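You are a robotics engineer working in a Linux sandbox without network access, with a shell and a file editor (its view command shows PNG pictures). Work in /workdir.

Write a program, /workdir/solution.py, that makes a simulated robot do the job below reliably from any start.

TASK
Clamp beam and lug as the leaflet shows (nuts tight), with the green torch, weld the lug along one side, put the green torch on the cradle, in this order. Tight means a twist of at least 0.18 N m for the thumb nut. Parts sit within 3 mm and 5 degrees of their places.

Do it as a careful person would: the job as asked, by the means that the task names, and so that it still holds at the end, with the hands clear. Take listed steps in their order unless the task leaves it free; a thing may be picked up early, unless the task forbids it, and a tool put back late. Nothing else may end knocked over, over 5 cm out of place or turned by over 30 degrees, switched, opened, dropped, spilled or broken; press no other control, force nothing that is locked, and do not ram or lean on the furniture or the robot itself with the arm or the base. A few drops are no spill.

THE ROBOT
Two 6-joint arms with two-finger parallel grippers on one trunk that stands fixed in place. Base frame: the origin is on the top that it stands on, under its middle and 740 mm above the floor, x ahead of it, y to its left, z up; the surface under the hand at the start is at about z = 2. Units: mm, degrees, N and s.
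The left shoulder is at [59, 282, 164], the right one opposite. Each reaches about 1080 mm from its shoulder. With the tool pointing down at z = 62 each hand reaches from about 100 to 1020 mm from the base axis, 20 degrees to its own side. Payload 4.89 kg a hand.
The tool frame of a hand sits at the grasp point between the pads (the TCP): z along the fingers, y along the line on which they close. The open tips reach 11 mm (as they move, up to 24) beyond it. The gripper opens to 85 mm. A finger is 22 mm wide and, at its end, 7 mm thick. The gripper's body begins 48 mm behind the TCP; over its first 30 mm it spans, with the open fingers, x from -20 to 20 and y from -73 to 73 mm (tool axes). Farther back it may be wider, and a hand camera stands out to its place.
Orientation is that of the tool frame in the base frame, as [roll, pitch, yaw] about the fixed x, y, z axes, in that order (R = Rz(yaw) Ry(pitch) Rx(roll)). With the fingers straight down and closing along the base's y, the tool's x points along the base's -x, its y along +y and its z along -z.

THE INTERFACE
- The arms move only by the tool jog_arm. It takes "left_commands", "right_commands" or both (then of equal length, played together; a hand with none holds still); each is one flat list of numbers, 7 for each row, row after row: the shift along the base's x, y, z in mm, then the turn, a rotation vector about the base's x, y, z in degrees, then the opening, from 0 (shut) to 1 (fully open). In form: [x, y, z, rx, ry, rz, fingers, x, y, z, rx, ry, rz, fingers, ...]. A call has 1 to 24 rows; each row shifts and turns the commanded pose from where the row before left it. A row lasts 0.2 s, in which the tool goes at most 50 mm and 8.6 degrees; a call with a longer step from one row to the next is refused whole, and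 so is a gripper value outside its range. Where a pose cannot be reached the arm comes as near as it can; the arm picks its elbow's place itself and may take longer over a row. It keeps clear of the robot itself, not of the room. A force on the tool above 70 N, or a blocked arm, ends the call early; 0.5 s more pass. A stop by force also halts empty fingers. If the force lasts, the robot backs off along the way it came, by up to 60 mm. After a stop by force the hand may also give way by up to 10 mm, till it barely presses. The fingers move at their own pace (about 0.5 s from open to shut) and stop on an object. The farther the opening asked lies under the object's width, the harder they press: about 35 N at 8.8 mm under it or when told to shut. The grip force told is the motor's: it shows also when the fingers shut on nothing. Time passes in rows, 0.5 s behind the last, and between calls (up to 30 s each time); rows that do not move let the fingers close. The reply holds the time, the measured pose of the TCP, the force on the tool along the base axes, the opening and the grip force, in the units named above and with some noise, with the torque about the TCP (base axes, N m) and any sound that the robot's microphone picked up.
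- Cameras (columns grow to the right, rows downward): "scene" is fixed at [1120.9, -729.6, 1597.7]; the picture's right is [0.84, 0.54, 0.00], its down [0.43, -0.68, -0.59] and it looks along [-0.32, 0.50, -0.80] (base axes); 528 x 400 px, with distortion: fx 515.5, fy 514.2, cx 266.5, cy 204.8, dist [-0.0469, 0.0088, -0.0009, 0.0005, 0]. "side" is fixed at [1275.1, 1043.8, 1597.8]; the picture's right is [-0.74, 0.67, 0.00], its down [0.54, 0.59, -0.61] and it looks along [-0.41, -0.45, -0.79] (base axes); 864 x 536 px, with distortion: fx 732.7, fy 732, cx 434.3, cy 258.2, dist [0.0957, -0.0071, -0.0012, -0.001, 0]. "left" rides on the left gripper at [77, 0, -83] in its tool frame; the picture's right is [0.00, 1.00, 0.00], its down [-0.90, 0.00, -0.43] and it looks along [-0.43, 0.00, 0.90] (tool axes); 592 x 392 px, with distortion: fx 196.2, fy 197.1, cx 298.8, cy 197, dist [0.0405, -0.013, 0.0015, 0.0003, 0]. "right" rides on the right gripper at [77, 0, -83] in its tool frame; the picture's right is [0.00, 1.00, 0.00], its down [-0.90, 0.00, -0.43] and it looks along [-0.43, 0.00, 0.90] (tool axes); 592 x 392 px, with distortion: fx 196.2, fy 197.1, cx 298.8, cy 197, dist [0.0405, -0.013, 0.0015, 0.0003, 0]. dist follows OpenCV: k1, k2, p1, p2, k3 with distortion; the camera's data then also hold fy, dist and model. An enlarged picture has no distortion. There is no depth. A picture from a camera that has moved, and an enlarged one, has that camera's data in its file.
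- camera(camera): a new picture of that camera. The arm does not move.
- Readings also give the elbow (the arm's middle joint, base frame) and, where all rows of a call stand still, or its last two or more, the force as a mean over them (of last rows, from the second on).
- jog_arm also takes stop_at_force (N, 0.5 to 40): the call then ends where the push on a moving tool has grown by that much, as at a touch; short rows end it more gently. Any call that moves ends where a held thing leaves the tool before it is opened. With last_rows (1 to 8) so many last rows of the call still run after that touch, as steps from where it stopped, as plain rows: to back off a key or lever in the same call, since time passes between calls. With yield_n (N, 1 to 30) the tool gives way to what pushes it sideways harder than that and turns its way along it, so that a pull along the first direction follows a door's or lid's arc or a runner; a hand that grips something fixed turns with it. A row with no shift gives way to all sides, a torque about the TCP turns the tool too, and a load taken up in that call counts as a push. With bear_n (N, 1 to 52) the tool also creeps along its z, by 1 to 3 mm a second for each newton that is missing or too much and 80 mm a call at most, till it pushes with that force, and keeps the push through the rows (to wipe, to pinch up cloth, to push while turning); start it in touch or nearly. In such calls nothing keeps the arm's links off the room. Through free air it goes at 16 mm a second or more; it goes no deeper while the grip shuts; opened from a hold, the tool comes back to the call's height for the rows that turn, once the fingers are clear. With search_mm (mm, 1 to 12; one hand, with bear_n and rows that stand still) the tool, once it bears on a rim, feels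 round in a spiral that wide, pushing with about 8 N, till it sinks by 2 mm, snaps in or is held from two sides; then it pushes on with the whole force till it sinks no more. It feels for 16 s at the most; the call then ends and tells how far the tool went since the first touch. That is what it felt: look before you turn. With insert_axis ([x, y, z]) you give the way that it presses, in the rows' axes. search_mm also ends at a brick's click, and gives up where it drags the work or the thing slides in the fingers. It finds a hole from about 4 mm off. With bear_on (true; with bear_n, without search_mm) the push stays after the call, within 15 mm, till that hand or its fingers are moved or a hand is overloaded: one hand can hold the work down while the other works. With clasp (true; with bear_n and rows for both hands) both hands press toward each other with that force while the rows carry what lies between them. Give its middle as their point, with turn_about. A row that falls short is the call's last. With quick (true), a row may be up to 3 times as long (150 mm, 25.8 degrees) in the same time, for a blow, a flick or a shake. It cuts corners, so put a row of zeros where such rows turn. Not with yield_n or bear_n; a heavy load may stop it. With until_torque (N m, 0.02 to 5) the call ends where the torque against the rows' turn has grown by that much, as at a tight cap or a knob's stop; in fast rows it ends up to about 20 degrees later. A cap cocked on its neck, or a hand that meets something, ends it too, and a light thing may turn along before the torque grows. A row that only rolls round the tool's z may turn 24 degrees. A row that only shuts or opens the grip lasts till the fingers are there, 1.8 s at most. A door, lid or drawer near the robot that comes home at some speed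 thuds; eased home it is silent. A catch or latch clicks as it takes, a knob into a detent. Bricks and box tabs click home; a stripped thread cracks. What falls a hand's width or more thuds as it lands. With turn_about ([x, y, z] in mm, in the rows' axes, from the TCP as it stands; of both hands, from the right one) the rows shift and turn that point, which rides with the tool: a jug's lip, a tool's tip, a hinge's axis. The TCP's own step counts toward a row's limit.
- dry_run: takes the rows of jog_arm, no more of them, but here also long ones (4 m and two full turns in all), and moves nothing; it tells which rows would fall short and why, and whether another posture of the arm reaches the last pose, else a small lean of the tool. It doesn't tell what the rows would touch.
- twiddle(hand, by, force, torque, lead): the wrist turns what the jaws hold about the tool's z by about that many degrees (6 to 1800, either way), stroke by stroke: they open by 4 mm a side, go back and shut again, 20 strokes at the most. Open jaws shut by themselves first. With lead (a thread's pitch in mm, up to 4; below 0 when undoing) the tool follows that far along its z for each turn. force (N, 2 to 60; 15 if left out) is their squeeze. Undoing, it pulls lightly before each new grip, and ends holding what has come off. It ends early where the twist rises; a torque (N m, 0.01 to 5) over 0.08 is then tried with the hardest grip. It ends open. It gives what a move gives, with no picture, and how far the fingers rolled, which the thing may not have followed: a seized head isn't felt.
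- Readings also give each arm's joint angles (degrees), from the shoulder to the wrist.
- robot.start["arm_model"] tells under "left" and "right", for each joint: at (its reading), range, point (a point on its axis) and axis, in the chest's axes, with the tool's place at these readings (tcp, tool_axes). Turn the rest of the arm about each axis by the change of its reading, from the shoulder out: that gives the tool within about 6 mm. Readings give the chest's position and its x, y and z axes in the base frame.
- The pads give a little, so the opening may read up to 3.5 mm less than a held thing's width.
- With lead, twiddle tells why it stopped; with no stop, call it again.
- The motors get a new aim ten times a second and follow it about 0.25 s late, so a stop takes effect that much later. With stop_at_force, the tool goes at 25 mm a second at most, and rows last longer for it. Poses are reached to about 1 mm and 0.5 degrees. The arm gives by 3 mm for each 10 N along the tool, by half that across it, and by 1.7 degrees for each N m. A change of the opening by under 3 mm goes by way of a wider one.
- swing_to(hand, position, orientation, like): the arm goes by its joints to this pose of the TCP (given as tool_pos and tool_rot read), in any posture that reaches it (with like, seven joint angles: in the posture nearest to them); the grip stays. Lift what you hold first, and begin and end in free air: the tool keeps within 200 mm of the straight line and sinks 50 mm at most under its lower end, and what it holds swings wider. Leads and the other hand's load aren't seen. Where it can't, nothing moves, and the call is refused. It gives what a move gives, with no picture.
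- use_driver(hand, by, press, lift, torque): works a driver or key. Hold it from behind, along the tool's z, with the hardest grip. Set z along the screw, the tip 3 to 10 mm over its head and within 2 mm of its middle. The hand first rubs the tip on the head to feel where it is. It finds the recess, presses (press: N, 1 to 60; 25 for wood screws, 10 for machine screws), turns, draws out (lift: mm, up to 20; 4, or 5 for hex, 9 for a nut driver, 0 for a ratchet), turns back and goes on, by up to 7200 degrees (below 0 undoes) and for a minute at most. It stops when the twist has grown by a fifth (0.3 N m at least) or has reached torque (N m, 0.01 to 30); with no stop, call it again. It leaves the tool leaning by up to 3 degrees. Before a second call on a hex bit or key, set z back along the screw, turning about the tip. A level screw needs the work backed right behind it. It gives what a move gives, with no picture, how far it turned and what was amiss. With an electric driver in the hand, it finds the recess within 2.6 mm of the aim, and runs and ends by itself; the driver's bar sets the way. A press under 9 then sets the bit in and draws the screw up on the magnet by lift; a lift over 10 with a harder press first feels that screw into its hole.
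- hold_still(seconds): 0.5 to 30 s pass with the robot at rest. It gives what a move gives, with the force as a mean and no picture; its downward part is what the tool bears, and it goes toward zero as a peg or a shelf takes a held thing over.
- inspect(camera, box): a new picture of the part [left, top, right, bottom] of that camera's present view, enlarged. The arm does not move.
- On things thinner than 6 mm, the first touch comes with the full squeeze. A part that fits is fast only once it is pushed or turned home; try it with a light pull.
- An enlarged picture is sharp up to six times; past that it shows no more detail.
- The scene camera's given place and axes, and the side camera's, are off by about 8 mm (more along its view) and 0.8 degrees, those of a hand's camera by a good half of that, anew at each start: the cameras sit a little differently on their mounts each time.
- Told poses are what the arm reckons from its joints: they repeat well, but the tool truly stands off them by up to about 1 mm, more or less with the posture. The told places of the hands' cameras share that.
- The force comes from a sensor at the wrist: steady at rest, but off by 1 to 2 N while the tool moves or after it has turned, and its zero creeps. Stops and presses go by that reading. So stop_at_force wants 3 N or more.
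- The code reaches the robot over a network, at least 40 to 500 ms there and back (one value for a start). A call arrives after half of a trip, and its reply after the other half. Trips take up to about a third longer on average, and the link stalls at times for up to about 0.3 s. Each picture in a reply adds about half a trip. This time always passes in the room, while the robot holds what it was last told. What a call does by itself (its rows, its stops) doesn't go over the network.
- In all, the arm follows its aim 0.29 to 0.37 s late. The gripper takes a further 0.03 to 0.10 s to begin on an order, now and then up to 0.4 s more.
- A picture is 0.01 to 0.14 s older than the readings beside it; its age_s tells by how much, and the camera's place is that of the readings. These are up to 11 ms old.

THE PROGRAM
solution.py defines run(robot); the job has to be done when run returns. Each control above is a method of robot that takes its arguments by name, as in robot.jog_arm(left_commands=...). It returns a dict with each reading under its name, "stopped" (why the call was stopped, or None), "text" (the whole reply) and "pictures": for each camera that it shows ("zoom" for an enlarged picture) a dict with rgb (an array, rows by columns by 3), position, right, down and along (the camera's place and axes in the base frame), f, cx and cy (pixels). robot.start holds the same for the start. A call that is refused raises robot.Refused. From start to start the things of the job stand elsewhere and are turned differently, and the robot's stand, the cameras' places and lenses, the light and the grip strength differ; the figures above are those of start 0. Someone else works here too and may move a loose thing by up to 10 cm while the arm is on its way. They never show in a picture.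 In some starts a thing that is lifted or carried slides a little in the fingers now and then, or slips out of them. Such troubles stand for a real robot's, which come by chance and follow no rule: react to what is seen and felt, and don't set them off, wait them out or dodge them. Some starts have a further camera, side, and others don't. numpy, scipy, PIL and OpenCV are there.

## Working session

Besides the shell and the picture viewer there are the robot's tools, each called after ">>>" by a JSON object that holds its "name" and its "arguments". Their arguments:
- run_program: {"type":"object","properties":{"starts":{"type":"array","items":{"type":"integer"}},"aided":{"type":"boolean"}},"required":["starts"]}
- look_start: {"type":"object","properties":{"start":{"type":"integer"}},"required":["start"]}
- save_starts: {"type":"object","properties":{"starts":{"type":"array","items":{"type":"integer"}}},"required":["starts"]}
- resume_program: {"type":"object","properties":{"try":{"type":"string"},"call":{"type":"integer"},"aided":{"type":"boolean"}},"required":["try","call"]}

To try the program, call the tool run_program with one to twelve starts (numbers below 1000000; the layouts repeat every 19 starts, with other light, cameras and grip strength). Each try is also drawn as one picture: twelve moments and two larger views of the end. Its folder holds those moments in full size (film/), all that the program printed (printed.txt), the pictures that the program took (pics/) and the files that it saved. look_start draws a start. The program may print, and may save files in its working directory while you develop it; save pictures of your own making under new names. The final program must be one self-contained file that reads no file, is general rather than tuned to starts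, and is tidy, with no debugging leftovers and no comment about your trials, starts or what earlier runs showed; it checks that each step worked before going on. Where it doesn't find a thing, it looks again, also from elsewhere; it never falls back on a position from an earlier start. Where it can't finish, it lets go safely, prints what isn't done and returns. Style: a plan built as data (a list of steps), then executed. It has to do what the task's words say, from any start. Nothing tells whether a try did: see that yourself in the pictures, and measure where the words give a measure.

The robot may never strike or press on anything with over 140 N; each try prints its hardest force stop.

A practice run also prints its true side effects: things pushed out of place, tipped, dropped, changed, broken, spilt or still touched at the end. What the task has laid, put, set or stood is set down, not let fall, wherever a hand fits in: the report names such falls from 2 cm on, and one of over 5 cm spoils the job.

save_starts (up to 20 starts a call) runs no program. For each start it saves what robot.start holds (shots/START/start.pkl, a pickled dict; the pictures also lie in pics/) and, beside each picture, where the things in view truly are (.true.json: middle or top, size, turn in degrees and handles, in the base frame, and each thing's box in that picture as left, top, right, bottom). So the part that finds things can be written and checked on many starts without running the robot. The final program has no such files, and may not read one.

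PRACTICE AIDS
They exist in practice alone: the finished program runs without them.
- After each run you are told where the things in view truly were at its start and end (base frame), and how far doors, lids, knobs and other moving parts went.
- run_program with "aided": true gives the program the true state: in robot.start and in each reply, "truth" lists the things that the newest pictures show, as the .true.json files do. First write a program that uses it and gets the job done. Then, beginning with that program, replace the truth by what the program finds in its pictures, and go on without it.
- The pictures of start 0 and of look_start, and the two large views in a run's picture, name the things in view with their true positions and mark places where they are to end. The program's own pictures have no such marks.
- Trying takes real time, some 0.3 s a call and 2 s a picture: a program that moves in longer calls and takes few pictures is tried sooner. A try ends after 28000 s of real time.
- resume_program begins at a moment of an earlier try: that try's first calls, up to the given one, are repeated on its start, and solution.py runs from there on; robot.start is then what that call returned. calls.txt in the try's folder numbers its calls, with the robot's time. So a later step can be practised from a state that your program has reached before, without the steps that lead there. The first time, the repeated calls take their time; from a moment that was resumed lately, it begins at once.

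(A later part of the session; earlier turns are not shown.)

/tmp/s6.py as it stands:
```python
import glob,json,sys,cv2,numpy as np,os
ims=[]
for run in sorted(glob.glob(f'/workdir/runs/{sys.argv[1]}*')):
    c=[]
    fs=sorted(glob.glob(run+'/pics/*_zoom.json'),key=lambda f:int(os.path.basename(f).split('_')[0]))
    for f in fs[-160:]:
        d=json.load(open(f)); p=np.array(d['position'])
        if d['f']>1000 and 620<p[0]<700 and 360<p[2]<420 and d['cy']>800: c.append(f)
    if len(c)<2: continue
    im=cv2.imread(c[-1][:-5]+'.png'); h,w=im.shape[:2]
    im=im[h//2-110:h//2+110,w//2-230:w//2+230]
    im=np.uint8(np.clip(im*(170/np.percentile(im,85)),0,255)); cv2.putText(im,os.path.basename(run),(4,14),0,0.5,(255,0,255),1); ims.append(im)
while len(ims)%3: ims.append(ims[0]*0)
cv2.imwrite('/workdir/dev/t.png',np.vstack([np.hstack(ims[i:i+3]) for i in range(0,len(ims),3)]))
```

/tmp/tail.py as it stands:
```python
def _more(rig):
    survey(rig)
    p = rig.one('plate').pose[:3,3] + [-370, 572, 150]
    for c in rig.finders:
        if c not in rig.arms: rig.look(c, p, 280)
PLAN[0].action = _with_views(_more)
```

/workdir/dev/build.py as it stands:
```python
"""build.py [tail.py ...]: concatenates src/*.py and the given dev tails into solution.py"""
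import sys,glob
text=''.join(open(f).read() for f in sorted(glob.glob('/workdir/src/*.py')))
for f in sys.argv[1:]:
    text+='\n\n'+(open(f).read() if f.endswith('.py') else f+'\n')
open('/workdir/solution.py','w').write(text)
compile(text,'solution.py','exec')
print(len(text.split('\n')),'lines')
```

View /workdir/dev/t.png

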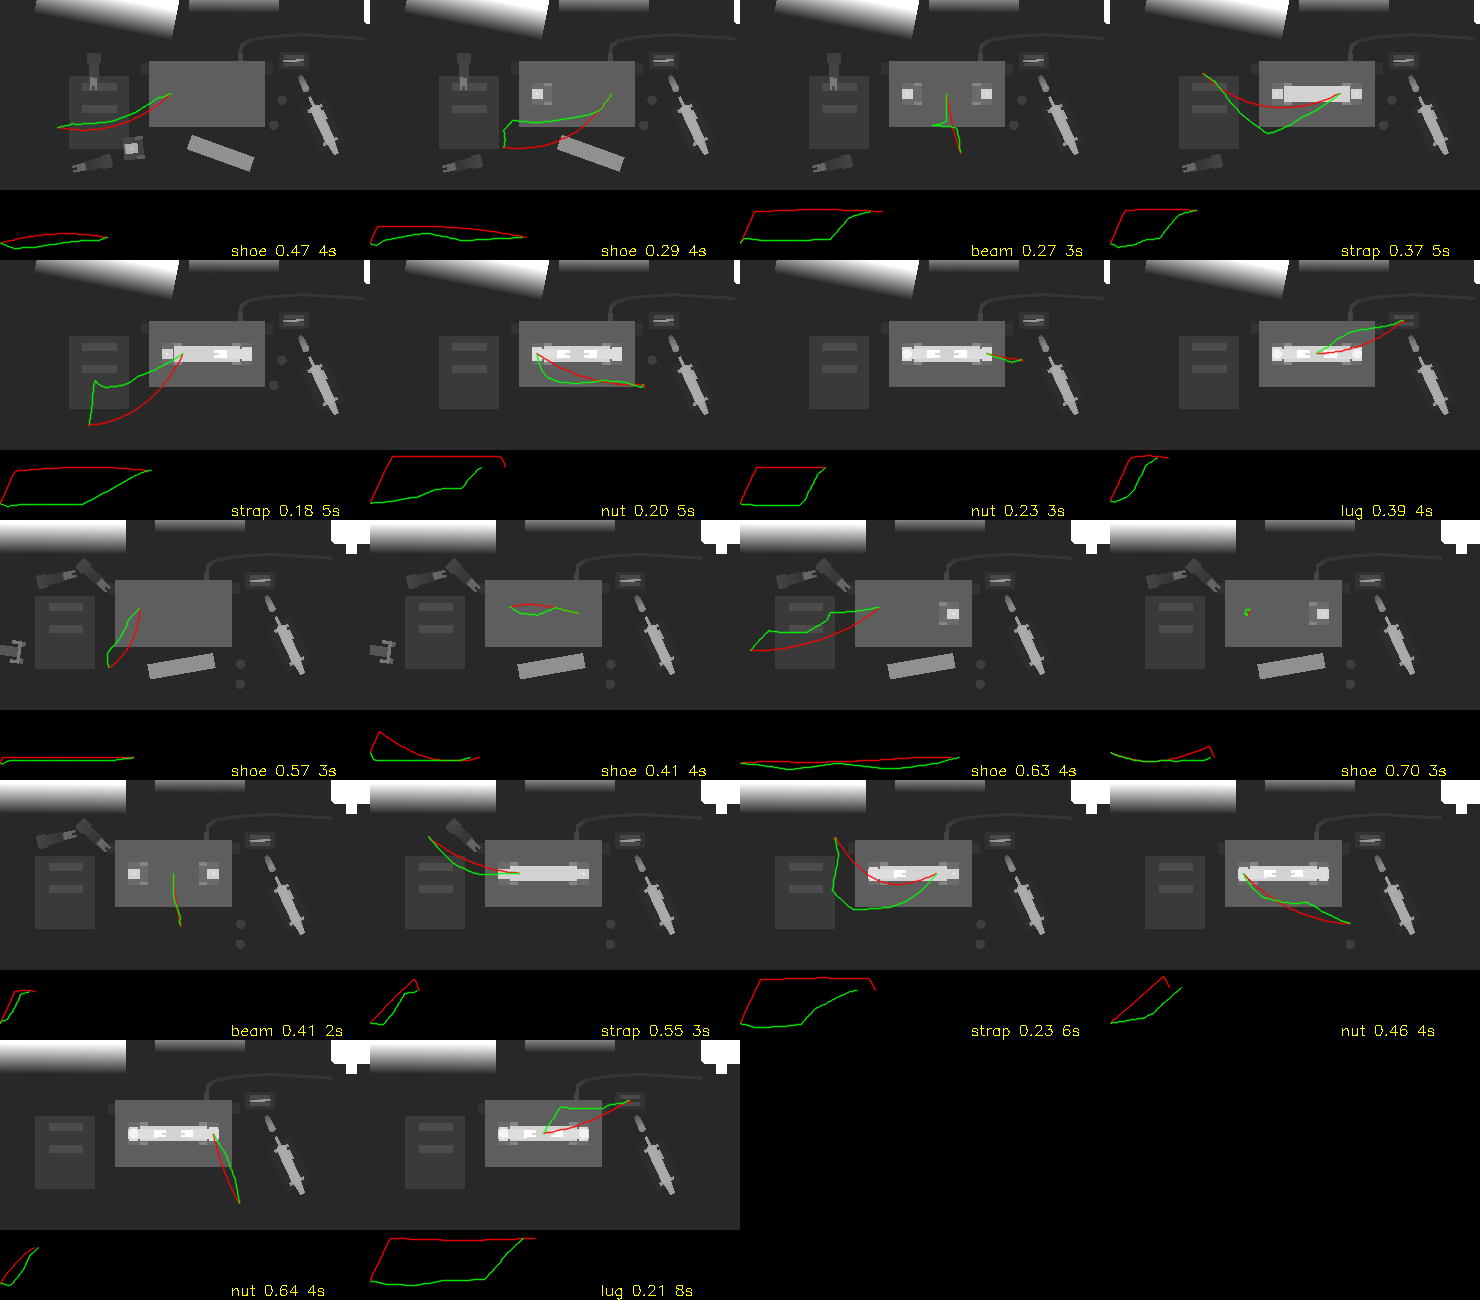

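```bash
cd /workdir && python dev/build.py && awk 'length>120{print FILENAME": "FNR}' solution.py; python -m pyflakes solution.py 2>/dev/null; grep -n "open(\|pickle\|CARRY_DROPS\|LAST\b" solution.py; rm -rf /tmp/src_v031; cp -r src /tmp/src_v031
```

```text
2111 lines
```

>>> {"name": "run_program", "arguments": {"starts": [146,147,148,149,150,151,152,153,154,155,156,157]}}

```text
start 146: the program ran to its end; ended at 1157 s after 664 calls; force stops 0; side effects: none; picture: runs/031_start146/film.png
truly, at the start (base frame, mm): beam shoe middle [731.0, -278.0, 30.0], turned 146.0 degrees; forked strap middle [686.0, -132.0, 24.0], turned -88.0 degrees; beam shoe middle [703.0, 12.0, 30.0], turned 118.0 degrees; forked strap middle [404.0, -115.0, 24.0], turned 122.0 degrees; narrow beam middle [679.0, 244.0, 40.0], turned -77.0 degrees; lifting lug middle [390.0, 460.0, 49.0], turned 90.0 degrees; thumb nut middle [627.0, 399.0, 9.0], turned -77.0 degrees; thumb nut middle [381.0, 581.0, 9.0], turned -38.0 degrees; green torch middle [553.0, 532.0, 63.0], turned 115.0 degrees; cradle top [553.0, 532.0, 69.0], turned 115.0 degrees; leaflet middle [210.0, -99.0, 133.0], turned 82.0 degrees; green torch trigger middle [551.0, 552.0, 85.0], slid to -0.0 (shut 0.0, open 5.0)
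truly, at the end (base frame, mm): beam shoe middle [490.0, 94.0, 89.0], turned -90.0 degrees; forked strap middle [490.0, 121.0, 151.0], turned -89.0 degrees; beam shoe middle [490.0, 306.0, 89.0], turned 89.0 degrees; forked strap middle [490.0, 279.0, 151.0], turned 89.0 degrees; narrow beam middle [489.0, 200.0, 92.0], turned -90.0 degrees; lifting lug middle [489.0, 199.0, 173.0], turned -90.0 degrees; thumb nut middle [490.0, 80.0, 149.0], turned -75.0 degrees; thumb nut middle [490.0, 320.0, 149.0], turned 24.0 degrees; green torch middle [552.0, 532.0, 63.0], turned 115.0 degrees; cradle top [553.0, 532.0, 69.0], turned 115.0 degrees; leaflet middle [210.0, -99.0, 133.0], turned 82.0 degrees; weld card middle [198.0, 277.0, 84.0], turned 90.0 degrees
truly, parts that move: green torch trigger slides from 0 (shut) to 5 (open) mm: -0 at the start, -0 to 5 on the way, -0 at the end; bench welder switch turns from 0 (shut) to 90 (open) degrees: 90 at the start, 90 to 90 on the way, 90 at the end
put the first strap on its stud: the strap slipped out of the fingers

start 147: the program ran to its end; ended at 1204 s after 508 calls; force stops 0; side effects: none; picture: runs/031_start147/film.png
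truly, at the start (base frame, mm): beam shoe middle [692.0, -17.0, 59.0], turned 107.0 degrees; forked strap middle [388.0, -17.0, 24.0], turned 113.0 degrees; beam shoe middle [673.0, -78.0, 41.0], turned 153.0 degrees; forked strap middle [528.0, -27.0, 47.0], turned -9.0 degrees; narrow beam middle [657.0, 252.0, 40.0], turned 98.0 degrees; lifting lug middle [390.0, 510.0, 49.0], turned 90.0 degrees; thumb nut middle [657.0, 105.0, 9.0], turned 157.0 degrees; thumb nut middle [617.0, 464.0, 9.0], turned -177.0 degrees; green torch middle [553.0, 582.0, 63.0], turned 115.0 degrees; cradle top [553.0, 582.0, 69.0], turned 115.0 degrees; leaflet middle [208.0, -101.0, 133.0], turned 88.0 degrees; green torch trigger middle [551.0, 602.0, 85.0], slid to -0.0 (shut 0.0, open 5.0)
truly, at the end (base frame, mm): beam shoe middle [490.0, 144.0, 89.0], turned -90.0 degrees; forked strap middle [489.0, 329.0, 151.0], turned 90.0 degrees; beam shoe middle [490.0, 356.0, 89.0], turned 89.0 degrees; forked strap middle [490.0, 171.0, 151.0], turned -90.0 degrees; narrow beam middle [489.0, 250.0, 92.0], turned 90.0 degrees; lifting lug middle [490.0, 250.0, 173.0], turned -89.0 degrees; thumb nut middle [490.0, 130.0, 149.0], turned -155.0 degrees; thumb nut middle [490.0, 370.0, 149.0], turned -159.0 degrees; green torch middle [553.0, 581.0, 63.0], turned 115.0 degrees; cradle top [553.0, 582.0, 69.0], turned 115.0 degrees; leaflet middle [208.0, -101.0, 133.0], turned 88.0 degrees; weld card middle [200.0, 335.0, 84.0], turned 90.0 degrees
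truly, parts that move: green torch trigger slides from 0 (shut) to 5 (open) mm: -0 at the start, -0 to 5 on the way, -0 at the end; bench welder switch turns from 0 (shut) to 90 (open) degrees: 90 at the start, 90 to 90 on the way, 90 at the end

start 148: the program ran to its end; ended at 1097 s after 637 calls; force stops 0; side effects: none; picture: runs/031_start148/film.png
truly, at the start (base frame, mm): beam shoe middle [615.0, -190.0, 59.0], turned 131.0 degrees; forked strap middle [535.0, -44.0, 47.0], turned 90.0 degrees; beam shoe middle [640.0, 121.0, 30.0], turned -73.0 degrees; forked strap middle [387.0, -138.0, 17.0], turned 134.0 degrees; narrow beam middle [673.0, 266.0, 40.0], turned 102.0 degrees; lifting lug middle [390.0, 510.0, 49.0], turned 90.0 degrees; thumb nut middle [690.0, 457.0, 9.0], turned 83.0 degrees; thumb nut middle [584.0, 476.0, 9.0], turned 85.0 degrees; green torch middle [553.0, 582.0, 63.0], turned 115.0 degrees; cradle top [553.0, 582.0, 69.0], turned 115.0 degrees; leaflet middle [191.0, -100.0, 133.0], turned 91.0 degrees; green torch trigger middle [551.0, 602.0, 85.0], slid to -0.0 (shut 0.0, open 5.0)
truly, at the end (base frame, mm): beam shoe middle [490.0, 144.0, 89.0], turned -90.0 degrees; forked strap middle [489.0, 329.0, 151.0], turned 90.0 degrees; beam shoe middle [490.0, 356.0, 89.0], turned 90.0 degrees; forked strap middle [490.0, 170.0, 151.0], turned -90.0 degrees; narrow beam middle [490.0, 250.0, 92.0], turned 90.0 degrees; lifting lug middle [490.0, 250.0, 173.0], turned -90.0 degrees; thumb nut middle [490.0, 130.0, 149.0], turned 98.0 degrees; thumb nut middle [490.0, 370.0, 149.0], turned -177.0 degrees; green torch middle [554.0, 583.0, 63.0], turned 115.0 degrees; cradle top [553.0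, 582.0, 69.0], turned 115.0 degrees; weld card middle [200.0, 332.0, 84.0], turned 90.0 degrees; leaflet middle [191.0, -100.0, 133.0], turned 91.0 degrees
truly, parts that move: green torch trigger slides from 0 (shut) to 5 (open) mm: -0 at the start, -0 to 5 on the way, -0 at the end; bench welder switch turns from 0 (shut) to 90 (open) degrees: 90 at the start, 90 to 90 on the way, 90 at the end
stand the second shoe in its ringed holes: the fingers missed the shoe

start 149: the program ran to its end; ended at 1127 s after 525 calls; force stops 0; side effects: none; picture: runs/031_start149/film.png
truly, at the start (base frame, mm): beam shoe middle [678.0, -107.0, 59.0], turned 170.0 degrees; forked strap middle [370.0, -31.0, 24.0], turned 42.0 degrees; beam shoe middle [641.0, -176.0, 44.0], turned 66.0 degrees; forked strap middle [353.0, 181.0, 24.0], turned -116.0 degrees; narrow beam middle [684.0, 160.0, 40.0], turned 103.0 degrees; lifting lug middle [390.0, 510.0, 49.0], turned 90.0 degrees; thumb nut middle [653.0, 463.0, 9.0], turned 138.0 degrees; thumb nut middle [638.0, 381.0, 9.0], turned 12.0 degrees; green torch middle [553.0, 582.0, 63.0], turned 115.0 degrees; cradle top [553.0, 582.0, 69.0], turned 115.0 degrees; leaflet middle [190.0, -93.0, 133.0], turned 90.0 degrees; green torch trigger middle [551.0, 602.0, 85.0], slid to -0.0 (shut 0.0, open 5.0)
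truly, at the end (base frame, mm): beam shoe middle [490.0, 356.0, 89.0], turned 90.0 degrees; forked strap middle [490.0, 171.0, 151.0], turned -91.0 degrees; beam shoe middle [490.0, 144.0, 89.0], turned -91.0 degrees; forked strap middle [490.0, 329.0, 151.0], turned 90.0 degrees; narrow beam middle [490.0, 250.0, 92.0], turned 90.0 degrees; lifting lug middle [490.0, 250.0, 173.0], turned -90.0 degrees; thumb nut middle [490.0, 130.0, 149.0], turned 149.0 degrees; thumb nut middle [490.0, 370.0, 149.0], turned 107.0 degrees; green torch middle [553.0, 583.0, 63.0], turned 115.0 degrees; cradle top [553.0, 582.0, 69.0], turned 115.0 degrees; weld card middle [199.0, 334.0, 84.0], turned 90.0 degrees; leaflet middle [190.0, -93.0, 133.0], turned 90.0 degrees
truly, parts that move: green torch trigger slides from 0 (shut) to 5 (open) mm: -0 at the start, -0 to 5 on the way, -0 at the end; bench welder switch turns from 0 (shut) to 90 (open) degrees: 90 at the start, 90 to 90 on the way, 90 at the end
put the first strap on its stud: the strap slipped out of the fingers

start 150: the program ran to its end; ended at 1365 s after 722 calls; force stops 0; side effects: none; picture: runs/031_start150/film.png
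truly, at the start (base frame, mm): beam shoe middle [723.0, -21.0, 30.0], turned 178.0 degrees; forked strap middle [693.0, -148.0, 24.0], turned -104.0 degrees; beam shoe middle [610.0, -84.0, 61.0], turned 90.0 degrees; forked strap middle [389.0, -153.0, 24.0], turned 69.0 degrees; narrow beam middle [684.0, 197.0, 40.0], turned 110.0 degrees; lifting lug middle [390.0, 460.0, 49.0], turned 90.0 degrees; thumb nut middle [659.0, 354.0, 9.0], turned 34.0 degrees; thumb nut middle [462.0, 500.0, 9.0], turned 179.0 degrees; green torch middle [553.0, 532.0, 63.0], turned 115.0 degrees; cradle top [553.0, 532.0, 69.0], turned 115.0 degrees; weld card middle [191.0, 280.0, 84.0], turned 90.0 degrees; leaflet middle [189.0, -130.0, 133.0], turned 96.0 degrees
truly, at the end (base frame, mm): beam shoe middle [490.0, 306.0, 89.0], turned 90.0 degrees; forked strap middle [489.0, 279.0, 151.0], turned 90.0 degrees; beam shoe middle [490.0, 94.0, 89.0], turned -91.0 degrees; forked strap middle [490.0, 121.0, 151.0], turned -90.0 degrees; narrow beam middle [489.0, 200.0, 92.0], turned 90.0 degrees; lifting lug middle [490.0, 199.0, 173.0], turned -90.0 degrees; thumb nut middle [490.0, 80.0, 149.0], turned 80.0 degrees; thumb nut middle [490.0, 320.0, 149.0], turned -39.0 degrees; green torch middle [553.0, 532.0, 63.0], turned 115.0 degrees; cradle top [553.0, 532.0, 69.0], turned 115.0 degrees; leaflet middle [189.0, -130.0, 133.0], turned 96.0 degrees; weld card middle [201.0, 278.0, 84.0], turned 90.0 degrees
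truly, parts that move: green torch trigger slides from 0 (shut) to 5 (open) mm: -0 at the start, -0 to 5 on the way, -0 at the end; bench welder switch turns from 0 (shut) to 90 (open) degrees: 90 at the start, 90 to 90 on the way, 90 at the end

start 151: the program ran to its end; ended at 1018 s after 513 calls; force stops 0; side effects: none; picture: runs/031_start151/film.png
truly, at the start (base frame, mm): beam shoe middle [696.0, -166.0, 59.0], turned -146.0 degrees; forked strap middle [535.0, -44.0, 47.0], turned 90.0 degrees; beam shoe middle [691.0, -93.0, 55.0], turned -97.0 degrees; forked strap middle [368.0, -36.0, 24.0], turned -39.0 degrees; narrow beam middle [645.0, 125.0, 40.0], turned 83.0 degrees; lifting lug middle [390.0, 510.0, 49.0], turned 90.0 degrees; thumb nut middle [596.0, 508.0, 9.0], turned -114.0 degrees; thumb nut middle [660.0, 417.0, 9.0], turned 177.0 degrees; green torch middle [553.0, 582.0, 63.0], turned 115.0 degrees; cradle top [553.0, 582.0, 69.0], turned 115.0 degrees; leaflet middle [173.0, -60.0, 133.0], turned 90.0 degrees; green torch trigger middle [551.0, 602.0, 85.0], slid to -0.0 (shut 0.0, open 5.0)
truly, at the end (base frame, mm): beam shoe middle [490.0, 144.0, 89.0], turned -89.0 degrees; forked strap middle [490.0, 329.0, 151.0], turned 90.0 degrees; beam shoe middle [490.0, 356.0, 89.0], turned 89.0 degrees; forked strap middle [490.0, 170.0, 151.0], turned -89.0 degrees; narrow beam middle [490.0, 250.0, 92.0], turned 90.0 degrees; lifting lug middle [490.0, 250.0, 173.0], turned -90.0 degrees; thumb nut middle [490.0, 370.0, 149.0], turned -8.0 degrees; thumb nut middle [490.0, 130.0, 149.0], turned 174.0 degrees; green torch middle [553.0, 584.0, 63.0], turned 115.0 degrees; cradle top [553.0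, 582.0, 69.0], turned 115.0 degrees; weld card middle [199.0, 334.0, 84.0], turned 90.0 degrees; leaflet middle [173.0, -60.0, 133.0], turned 90.0 degrees
truly, parts that move: green torch trigger slides from 0 (shut) to 5 (open) mm: -0 at the start, -0 to 5 on the way, -0 at the end; bench welder switch turns from 0 (shut) to 90 (open) degrees: 90 at the start, 90 to 90 on the way, 90 at the end

start 152: the program ran to its end; ended at 1920 s after 1034 calls; force stops 0; side effects: none; picture: runs/031_start152/film.png
truly, at the start (base frame, mm): beam shoe middle [377.0, 31.0, 30.0], turned -69.0 degrees; forked strap middle [589.0, -181.0, 30.0], turned 104.0 degrees; beam shoe middle [649.0, 154.0, 30.0], turned -83.0 degrees; forked strap middle [667.0, -41.0, 30.0], turned 172.0 degrees; narrow beam middle [673.0, 254.0, 40.0], turned 107.0 degrees; lifting lug middle [390.0, 510.0, 49.0], turned 90.0 degrees; thumb nut middle [655.0, 498.0, 9.0], turned -53.0 degrees; thumb nut middle [572.0, 469.0, 9.0], turned 76.0 degrees; green torch middle [553.0, 582.0, 63.0], turned 115.0 degrees; cradle top [553.0, 582.0, 69.0], turned 115.0 degrees; leaflet middle [214.0, -113.0, 133.0], turned 87.0 degrees; green torch trigger middle [551.0, 602.0, 85.0], slid to -0.0 (shut 0.0, open 5.0)
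truly, at the end (base frame, mm): beam shoe middle [490.0, 356.0, 89.0], turned 90.0 degrees; forked strap middle [490.0, 329.0, 151.0], turned 90.0 degrees; beam shoe middle [490.0, 144.0, 89.0], turned -90.0 degrees; forked strap middle [490.0, 171.0, 151.0], turned -91.0 degrees; narrow beam middle [489.0, 250.0, 92.0], turned 90.0 degrees; lifting lug middle [490.0, 250.0, 173.0], turned -90.0 degrees; thumb nut middle [490.0, 130.0, 149.0], turned -51.0 degrees; thumb nut middle [490.0, 370.0, 149.0], turned -108.0 degrees; green torch middle [553.0, 582.0, 63.0], turned 115.0 degrees; cradle top [553.0, 582.0, 69.0], turned 115.0 degrees; leaflet middle [214.0, -113.0, 133.0], turned 87.0 degrees; weld card middle [199.0, 333.0, 84.0], turned 90.0 degrees
truly, parts that move: green torch trigger slides from 0 (shut) to 5 (open) mm: -0 at the start, -0 to 5 on the way, -0 at the end; bench welder switch turns from 0 (shut) to 90 (open) degrees: 90 at the start, 90 to 90 on the way, 90 at the end
screw the second nut tight: the nut slipped out of the fingers
screw the second nut tight: the nut slipped out of the fingers
screw the second nut tight: the nut is not where it was
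screw the second nut tight: the nut does not go down into its place

start 153: the program ran to its end; ended at 1247 s after 565 calls; force stops 0; side effects: none; picture: runs/031_start153/film.png
truly, at the start (base frame, mm): beam shoe middle [596.0, -191.0, 59.0], turned 103.0 degrees; forked strap middle [474.0, -102.0, 47.0], turned -83.0 degrees; beam shoe middle [675.0, -179.0, 54.0], turned -176.0 degrees; forked strap middle [376.0, 45.0, 24.0], turned -29.0 degrees; narrow beam middle [644.0, 142.0, 40.0], turned 108.0 degrees; lifting lug middle [390.0, 510.0, 49.0], turned 90.0 degrees; thumb nut middle [683.0, 303.0, 9.0], turned -129.0 degrees; thumb nut middle [707.0, 404.0, 9.0], turned 6.0 degrees; green torch middle [553.0, 582.0, 63.0], turned 115.0 degrees; cradle top [553.0, 582.0, 69.0], turned 115.0 degrees; leaflet middle [173.0, -66.0, 133.0], turned 85.0 degrees; green torch trigger middle [551.0, 602.0, 85.0], slid to -0.0 (shut 0.0, open 5.0)
truly, at the end (base frame, mm): beam shoe middle [490.0, 144.0, 89.0], turned -90.0 degrees; forked strap middle [490.0, 330.0, 151.0], turned 90.0 degrees; beam shoe middle [490.0, 356.0, 89.0], turned 90.0 degrees; forked strap middle [490.0, 171.0, 151.0], turned -90.0 degrees; narrow beam middle [489.0, 250.0, 92.0], turned 90.0 degrees; lifting lug middle [490.0, 249.0, 173.0], turned -90.0 degrees; thumb nut middle [490.0, 370.0, 149.0], turned -31.0 degrees; thumb nut middle [490.0, 130.0, 149.0], turned 26.0 degrees; green torch middle [553.0, 582.0, 63.0], turned 115.0 degrees; cradle top [553.0, 582.0, 69.0], turned 115.0 degrees; weld card middle [200.0, 335.0, 84.0], turned 90.0 degrees; leaflet middle [173.0, -66.0, 133.0], turned 85.0 degrees
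truly, parts that move: green torch trigger slides from 0 (shut) to 5 (open) mm: -0 at the start, -0 to 5 on the way, -0 at the end; bench welder switch turns from 0 (shut) to 90 (open) degrees: 90 at the start, 90 to 90 on the way, 90 at the end
stand the first shoe in its ringed holes: the shoe slipped out of the fingers
stand the second shoe in its ringed holes: the shoe is not where it was

start 154: the program ran to its end; ended at 1270 s after 609 calls; force stops 0; side effects: none; picture: runs/031_start154/film.png
truly, at the start (base frame, mm): beam shoe middle [619.0, -331.0, 30.0], turned -148.0 degrees; forked strap middle [365.0, 12.0, 24.0], turned -88.0 degrees; beam shoe middle [409.0, -149.0, 59.0], turned 39.0 degrees; forked strap middle [652.0, -63.0, 24.0], turned -12.0 degrees; narrow beam middle [632.0, 192.0, 40.0], turned 90.0 degrees; lifting lug middle [390.0, 410.0, 49.0], turned 90.0 degrees; thumb nut middle [711.0, 336.0, 9.0], turned 136.0 degrees; thumb nut middle [650.0, 351.0, 9.0], turned -50.0 degrees; green torch middle [553.0, 482.0, 63.0], turned 115.0 degrees; cradle top [553.0, 482.0, 69.0], turned 115.0 degrees; weld card middle [191.0, 230.0, 84.0], turned 90.0 degrees; leaflet middle [187.0, -142.0, 133.0], turned 90.0 degrees; green torch trigger middle [551.0, 502.0, 85.0], slid to -0.0 (shut 0.0, open 5.0); bench welder switch middle [296.0, 682.0, 188.0], turned to 90.0 degrees (shut 0.0, open 90.0)
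truly, at the end (base frame, mm): beam shoe middle [490.0, 256.0, 89.0], turned 90.0 degrees; forked strap middle [490.0, 230.0, 151.0], turned 91.0 degrees; beam shoe middle [490.0, 44.0, 89.0], turned -90.0 degrees; forked strap middle [490.0, 71.0, 151.0], turned -90.0 degrees; narrow beam middle [490.0, 150.0, 92.0], turned 90.0 degrees; lifting lug middle [490.0, 150.0, 173.0], turned -90.0 degrees; thumb nut middle [490.0, 30.0, 149.0], turned 153.0 degrees; thumb nut middle [490.0, 270.0, 149.0], turned 43.0 degrees; green torch middle [554.0, 482.0, 63.0], turned 115.0 degrees; cradle top [553.0, 482.0, 69.0], turned 115.0 degrees; leaflet middle [187.0, -142.0, 133.0], turned 90.0 degrees; weld card middle [199.0, 237.0, 84.0], turned 88.0 degrees
truly, parts that move: green torch trigger slides from 0 (shut) to 5 (open) mm: -0 at the start, -0 to 5 on the way, -0 at the end; bench welder switch turns from 0 (shut) to 90 (open) degrees: 90 at the start, 90 to 90 on the way, 90 at the end

start 155: the program ran to its end; ended at 1046 s after 565 calls; force stops 0; side effects: none; picture: runs/031_start155/film.png
truly, at the start (base frame, mm): beam shoe middle [610.0, -119.0, 61.0], turned 90.0 degrees; forked strap middle [395.0, -105.0, 24.0], turned -113.0 degrees; beam shoe middle [614.0, 105.0, 33.0], turned -160.0 degrees; forked strap middle [539.0, -123.0, 47.0], turned -92.0 degrees; narrow beam middle [669.0, 273.0, 40.0], turned -107.0 degrees; lifting lug middle [390.0, 510.0, 49.0], turned 90.0 degrees; thumb nut middle [695.0, 109.0, 9.0], turned 125.0 degrees; thumb nut middle [554.0, 479.0, 9.0], turned 109.0 degrees; green torch middle [553.0, 582.0, 63.0], turned 115.0 degrees; cradle top [553.0, 582.0, 69.0], turned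 115.0 degrees; leaflet middle [197.0, -92.0, 133.0], turned 101.0 degrees; green torch trigger middle [551.0, 602.0, 85.0], slid to -0.0 (shut 0.0, open 5.0)
truly, at the end (base frame, mm): beam shoe middle [490.0, 144.0, 89.0], turned -90.0 degrees; forked strap middle [490.0, 329.0, 151.0], turned 91.0 degrees; beam shoe middle [490.0, 356.0, 89.0], turned 90.0 degrees; forked strap middle [490.0, 171.0, 151.0], turned -90.0 degrees; narrow beam middle [489.0, 250.0, 92.0], turned 90.0 degrees; lifting lug middle [490.0, 250.0, 173.0], turned -90.0 degrees; thumb nut middle [490.0, 130.0, 149.0], turned 177.0 degrees; thumb nut middle [490.0, 370.0, 149.0], turned 122.0 degrees; green torch middle [553.0, 581.0, 63.0], turned 115.0 degrees; cradle top [553.0, 582.0, 69.0], turned 115.0 degrees; weld card middle [200.0, 333.0, 84.0], turned 90.0 degrees; leaflet middle [197.0, -92.0, 133.0], turned 101.0 degrees
truly, parts that move: green torch trigger slides from 0 (shut) to 5 (open) mm: -0 at the start, -0 to 5 on the way, -0 at the end; bench welder switch turns from 0 (shut) to 90 (open) degrees: 90 at the start, 90 to 90 on the way, 90 at the end

start 156: the program ran to its end; ended at 1187 s after 565 calls; force stops 0; side effects: none; picture: runs/031_start156/film.png
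truly, at the start (base frame, mm): beam shoe middle [659.0, -260.0, 61.0], turned 174.0 degrees; forked strap middle [374.0, -47.0, 24.0], turned -72.0 degrees; beam shoe middle [671.0, -70.0, 60.0], turned -74.0 degrees; forked strap middle [396.0, -198.0, 24.0], turned -148.0 degrees; narrow beam middle [686.0, 89.0, 40.0], turned 97.0 degrees; lifting lug middle [390.0, 410.0, 49.0], turned 90.0 degrees; thumb nut middle [693.0, 439.0, 9.0], turned 23.0 degrees; thumb nut middle [648.0, 283.0, 9.0], turned -74.0 degrees; green torch middle [553.0, 482.0, 63.0], turned 115.0 degrees; cradle top [553.0, 482.0, 69.0], turned 115.0 degrees; weld card middle [191.0, 230.0, 84.0], turned 90.0 degrees; green torch trigger middle [551.0, 502.0, 85.0], slid to -0.0 (shut 0.0, open 5.0); leaflet middle [184.0, -143.0, 133.0], turned 91.0 degrees; bench welder switch middle [296.0, 682.0, 188.0], turned to 90.0 degrees (shut 0.0, open 90.0)
truly, at the end (base frame, mm): beam shoe middle [490.0, 256.0, 89.0], turned 89.0 degrees; forked strap middle [490.0, 230.0, 151.0], turned 89.0 degrees; beam shoe middle [490.0, 44.0, 89.0], turned -91.0 degrees; forked strap middle [490.0, 71.0, 151.0], turned -90.0 degrees; narrow beam middle [489.0, 150.0, 92.0], turned 90.0 degrees; lifting lug middle [448.0, 377.0, 5.0], turned 5.0 degrees; thumb nut middle [490.0, 30.0, 149.0], turned 35.0 degrees; thumb nut middle [490.0, 270.0, 149.0], turned -55.0 degrees; green torch middle [553.0, 483.0, 63.0], turned 115.0 degrees; cradle top [553.0, 482.0, 69.0], turned 115.0 degrees; leaflet middle [184.0, -143.0, 133.0], turned 91.0 degrees; weld card middle [197.0, 239.0, 84.0], turned 86.0 degrees
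truly, parts that move: green torch trigger slides from 0 (shut) to 5 (open) mm: -0 at the start, -0 to -0 on the way, -0 at the end; bench welder switch turns from 0 (shut) to 90 (open) degrees: 90 at the start, 90 to 90 on the way, 90 at the end
screw the second nut tight: the nut slipped out of the fingers
set the lug into the forks: the lug slipped out of the fingers
set the lug into the forks: no hand can get at the lug as it lies
set the lug into the forks: no hand can get at the lug as it lies
Not done: set the lug into the forks; weld the lug along one side; put the torch on its cradle

start 157: the program ran to its end; ended at 1077 s after 571 calls; force stops 0; side effects: none; picture: runs/031_start157/film.png
truly, at the start (base frame, mm): beam shoe middle [681.0, -14.0, 59.0], turned -151.0 degrees; forked strap middle [635.0, -152.0, 33.0], turned -32.0 degrees; beam shoe middle [421.0, 27.0, 30.0], turned -152.0 degrees; forked strap middle [552.0, -32.0, 47.0], turned -23.0 degrees; narrow beam middle [697.0, 254.0, 40.0], turned -96.0 degrees; lifting lug middle [390.0, 510.0, 49.0], turned 90.0 degrees; thumb nut middle [637.0, 446.0, 9.0], turned -50.0 degrees; thumb nut middle [713.0, 578.0, 9.0], turned -36.0 degrees; green torch middle [553.0, 582.0, 63.0], turned 115.0 degrees; cradle top [553.0, 582.0, 69.0], turned 115.0 degrees; weld card middle [191.0, 330.0, 84.0], turned 90.0 degrees; leaflet middle [205.0, -67.0, 133.0], turned 88.0 degrees
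truly, at the end (base frame, mm): beam shoe middle [490.0, 144.0, 89.0], turned -90.0 degrees; forked strap middle [490.0, 328.0, 151.0], turned 90.0 degrees; beam shoe middle [490.0, 356.0, 89.0], turned 90.0 degrees; forked strap middle [490.0, 171.0, 151.0], turned -90.0 degrees; narrow beam middle [490.0, 250.0, 92.0], turned 90.0 degrees; lifting lug middle [490.0, 250.0, 173.0], turned -91.0 degrees; thumb nut middle [490.0, 130.0, 149.0], turned -51.0 degrees; thumb nut middle [490.0, 370.0, 149.0], turned 47.0 degrees; green torch middle [554.0, 583.0, 63.0], turned 115.0 degrees; cradle top [553.0, 582.0, 69.0], turned 115.0 degrees; weld card middle [201.0, 336.0, 84.0], turned 90.0 degrees; leaflet middle [205.0, -67.0, 133.0], turned 88.0 degrees
truly, parts that move: green torch trigger slides from 0 (shut) to 5 (open) mm: -0 at the start, -0 to 5 on the way, -0 at the end; bench welder switch turns from 0 (shut) to 90 (open) degrees: 90 at the start, 90 to 90 on the way, 90 at the end
put the first strap on its stud: the strap is not where it was
```

```bash
cd /workdir && python /tmp/s6.py 031 && cp dev/t.png dev/t1.png; cat runs/031_start156/printed.txt; tail -60 runs/031_start156/calls.txt | cut -c1-200; ls runs/031_start156/pics | tail -40
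```

```text
screw the second nut tight: the nut slipped out of the fingers
set the lug into the forks: the lug slipped out of the fingers
set the lug into the forks: no hand can get at the lug as it lies
set the lug into the forks: no hand can get at the lug as it lies
Not done: set the lug into the forks; weld the lug along one side; put the torch on its cradle
506 1103.4 s jog_arm
507 1103.6 s inspect
508 1103.9 s inspect
509 1104.3 s inspect
510 1104.6 s inspect
511 1105.0 s inspect
512 1105.4 s inspect
513 1105.9 s inspect
514 1106.3 s inspect
515 1106.6 s inspect
516 1107.0 s inspect
517 1114.4 s jog_arm
518 1119.3 s jog_arm
519 1120.5 s hold_still
520 1125.4 s jog_arm
521 1126.7 s hold_still
522 1128.5 s jog_arm
523 1129.7 s hold_still
524 1131.8 s jog_arm
525 1134.5 s jog_arm
526 1139.4 s jog_arm
527 1139.6 s inspect
528 1139.9 s inspect
529 1140.2 s inspect
530 1140.6 s inspect
531 1140.9 s inspect
532 1141.3 s inspect
533 1141.8 s inspect
534 1142.2 s inspect
535 1142.5 s inspect
536 1142.9 s inspect
537 1148.8 s inspect
538 1149.1 s inspect
539 1149.4 s inspect
540 1149.8 s inspect
541 1150.1 s inspect
542 1150.5 s inspect
543 1154.5 s inspect
544 1154.8 s inspect
545 1155.2 s inspect
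546 1155.5 s inspect
547 1155.8 s inspect
548 1156.2 s inspect
549 1158.1 s jog_arm
550 1160.8 s jog_arm
551 1162.0 s hold_still
552 1165.8 s jog_arm
553 1169.8 s jog_arm
554 1171.0 s hold_still
555 1173.1 s jog_arm
556 1174.3 s hold_still
557 1179.2 s jog_arm
558 1182.7 s jog_arm
559 1185.4 s jog_arm
560 1185.6 s inspect
561 1185.9 s inspect
562 1186.2 s inspect
563 1186.5 s inspect
564 1186.9 s inspect
565 1187.2 s inspect
583_zoom.json
583_zoom.png
585_zoom.json
585_zoom.png
586_zoom.json
586_zoom.png
587_zoom.json
587_zoom.png
588_zoom.json
588_zoom.png
589_zoom.json
589_zoom.png
590_zoom.json
590_zoom.png
591_zoom.json
591_zoom.png
592_zoom.json
592_zoom.png
593_zoom.json
593_zoom.png
594_zoom.json
594_zoom.png
595_zoom.json
595_zoom.png
596_zoom.json
596_zoom.png
597_zoom.json
597_zoom.png
609_zoom.json
609_zoom.png
610_zoom.json
610_zoom.png
611_zoom.json
611_zoom.png
612_zoom.json
612_zoom.png
613_zoom.json
613_zoom.png
614_zoom.json
614_zoom.png
```

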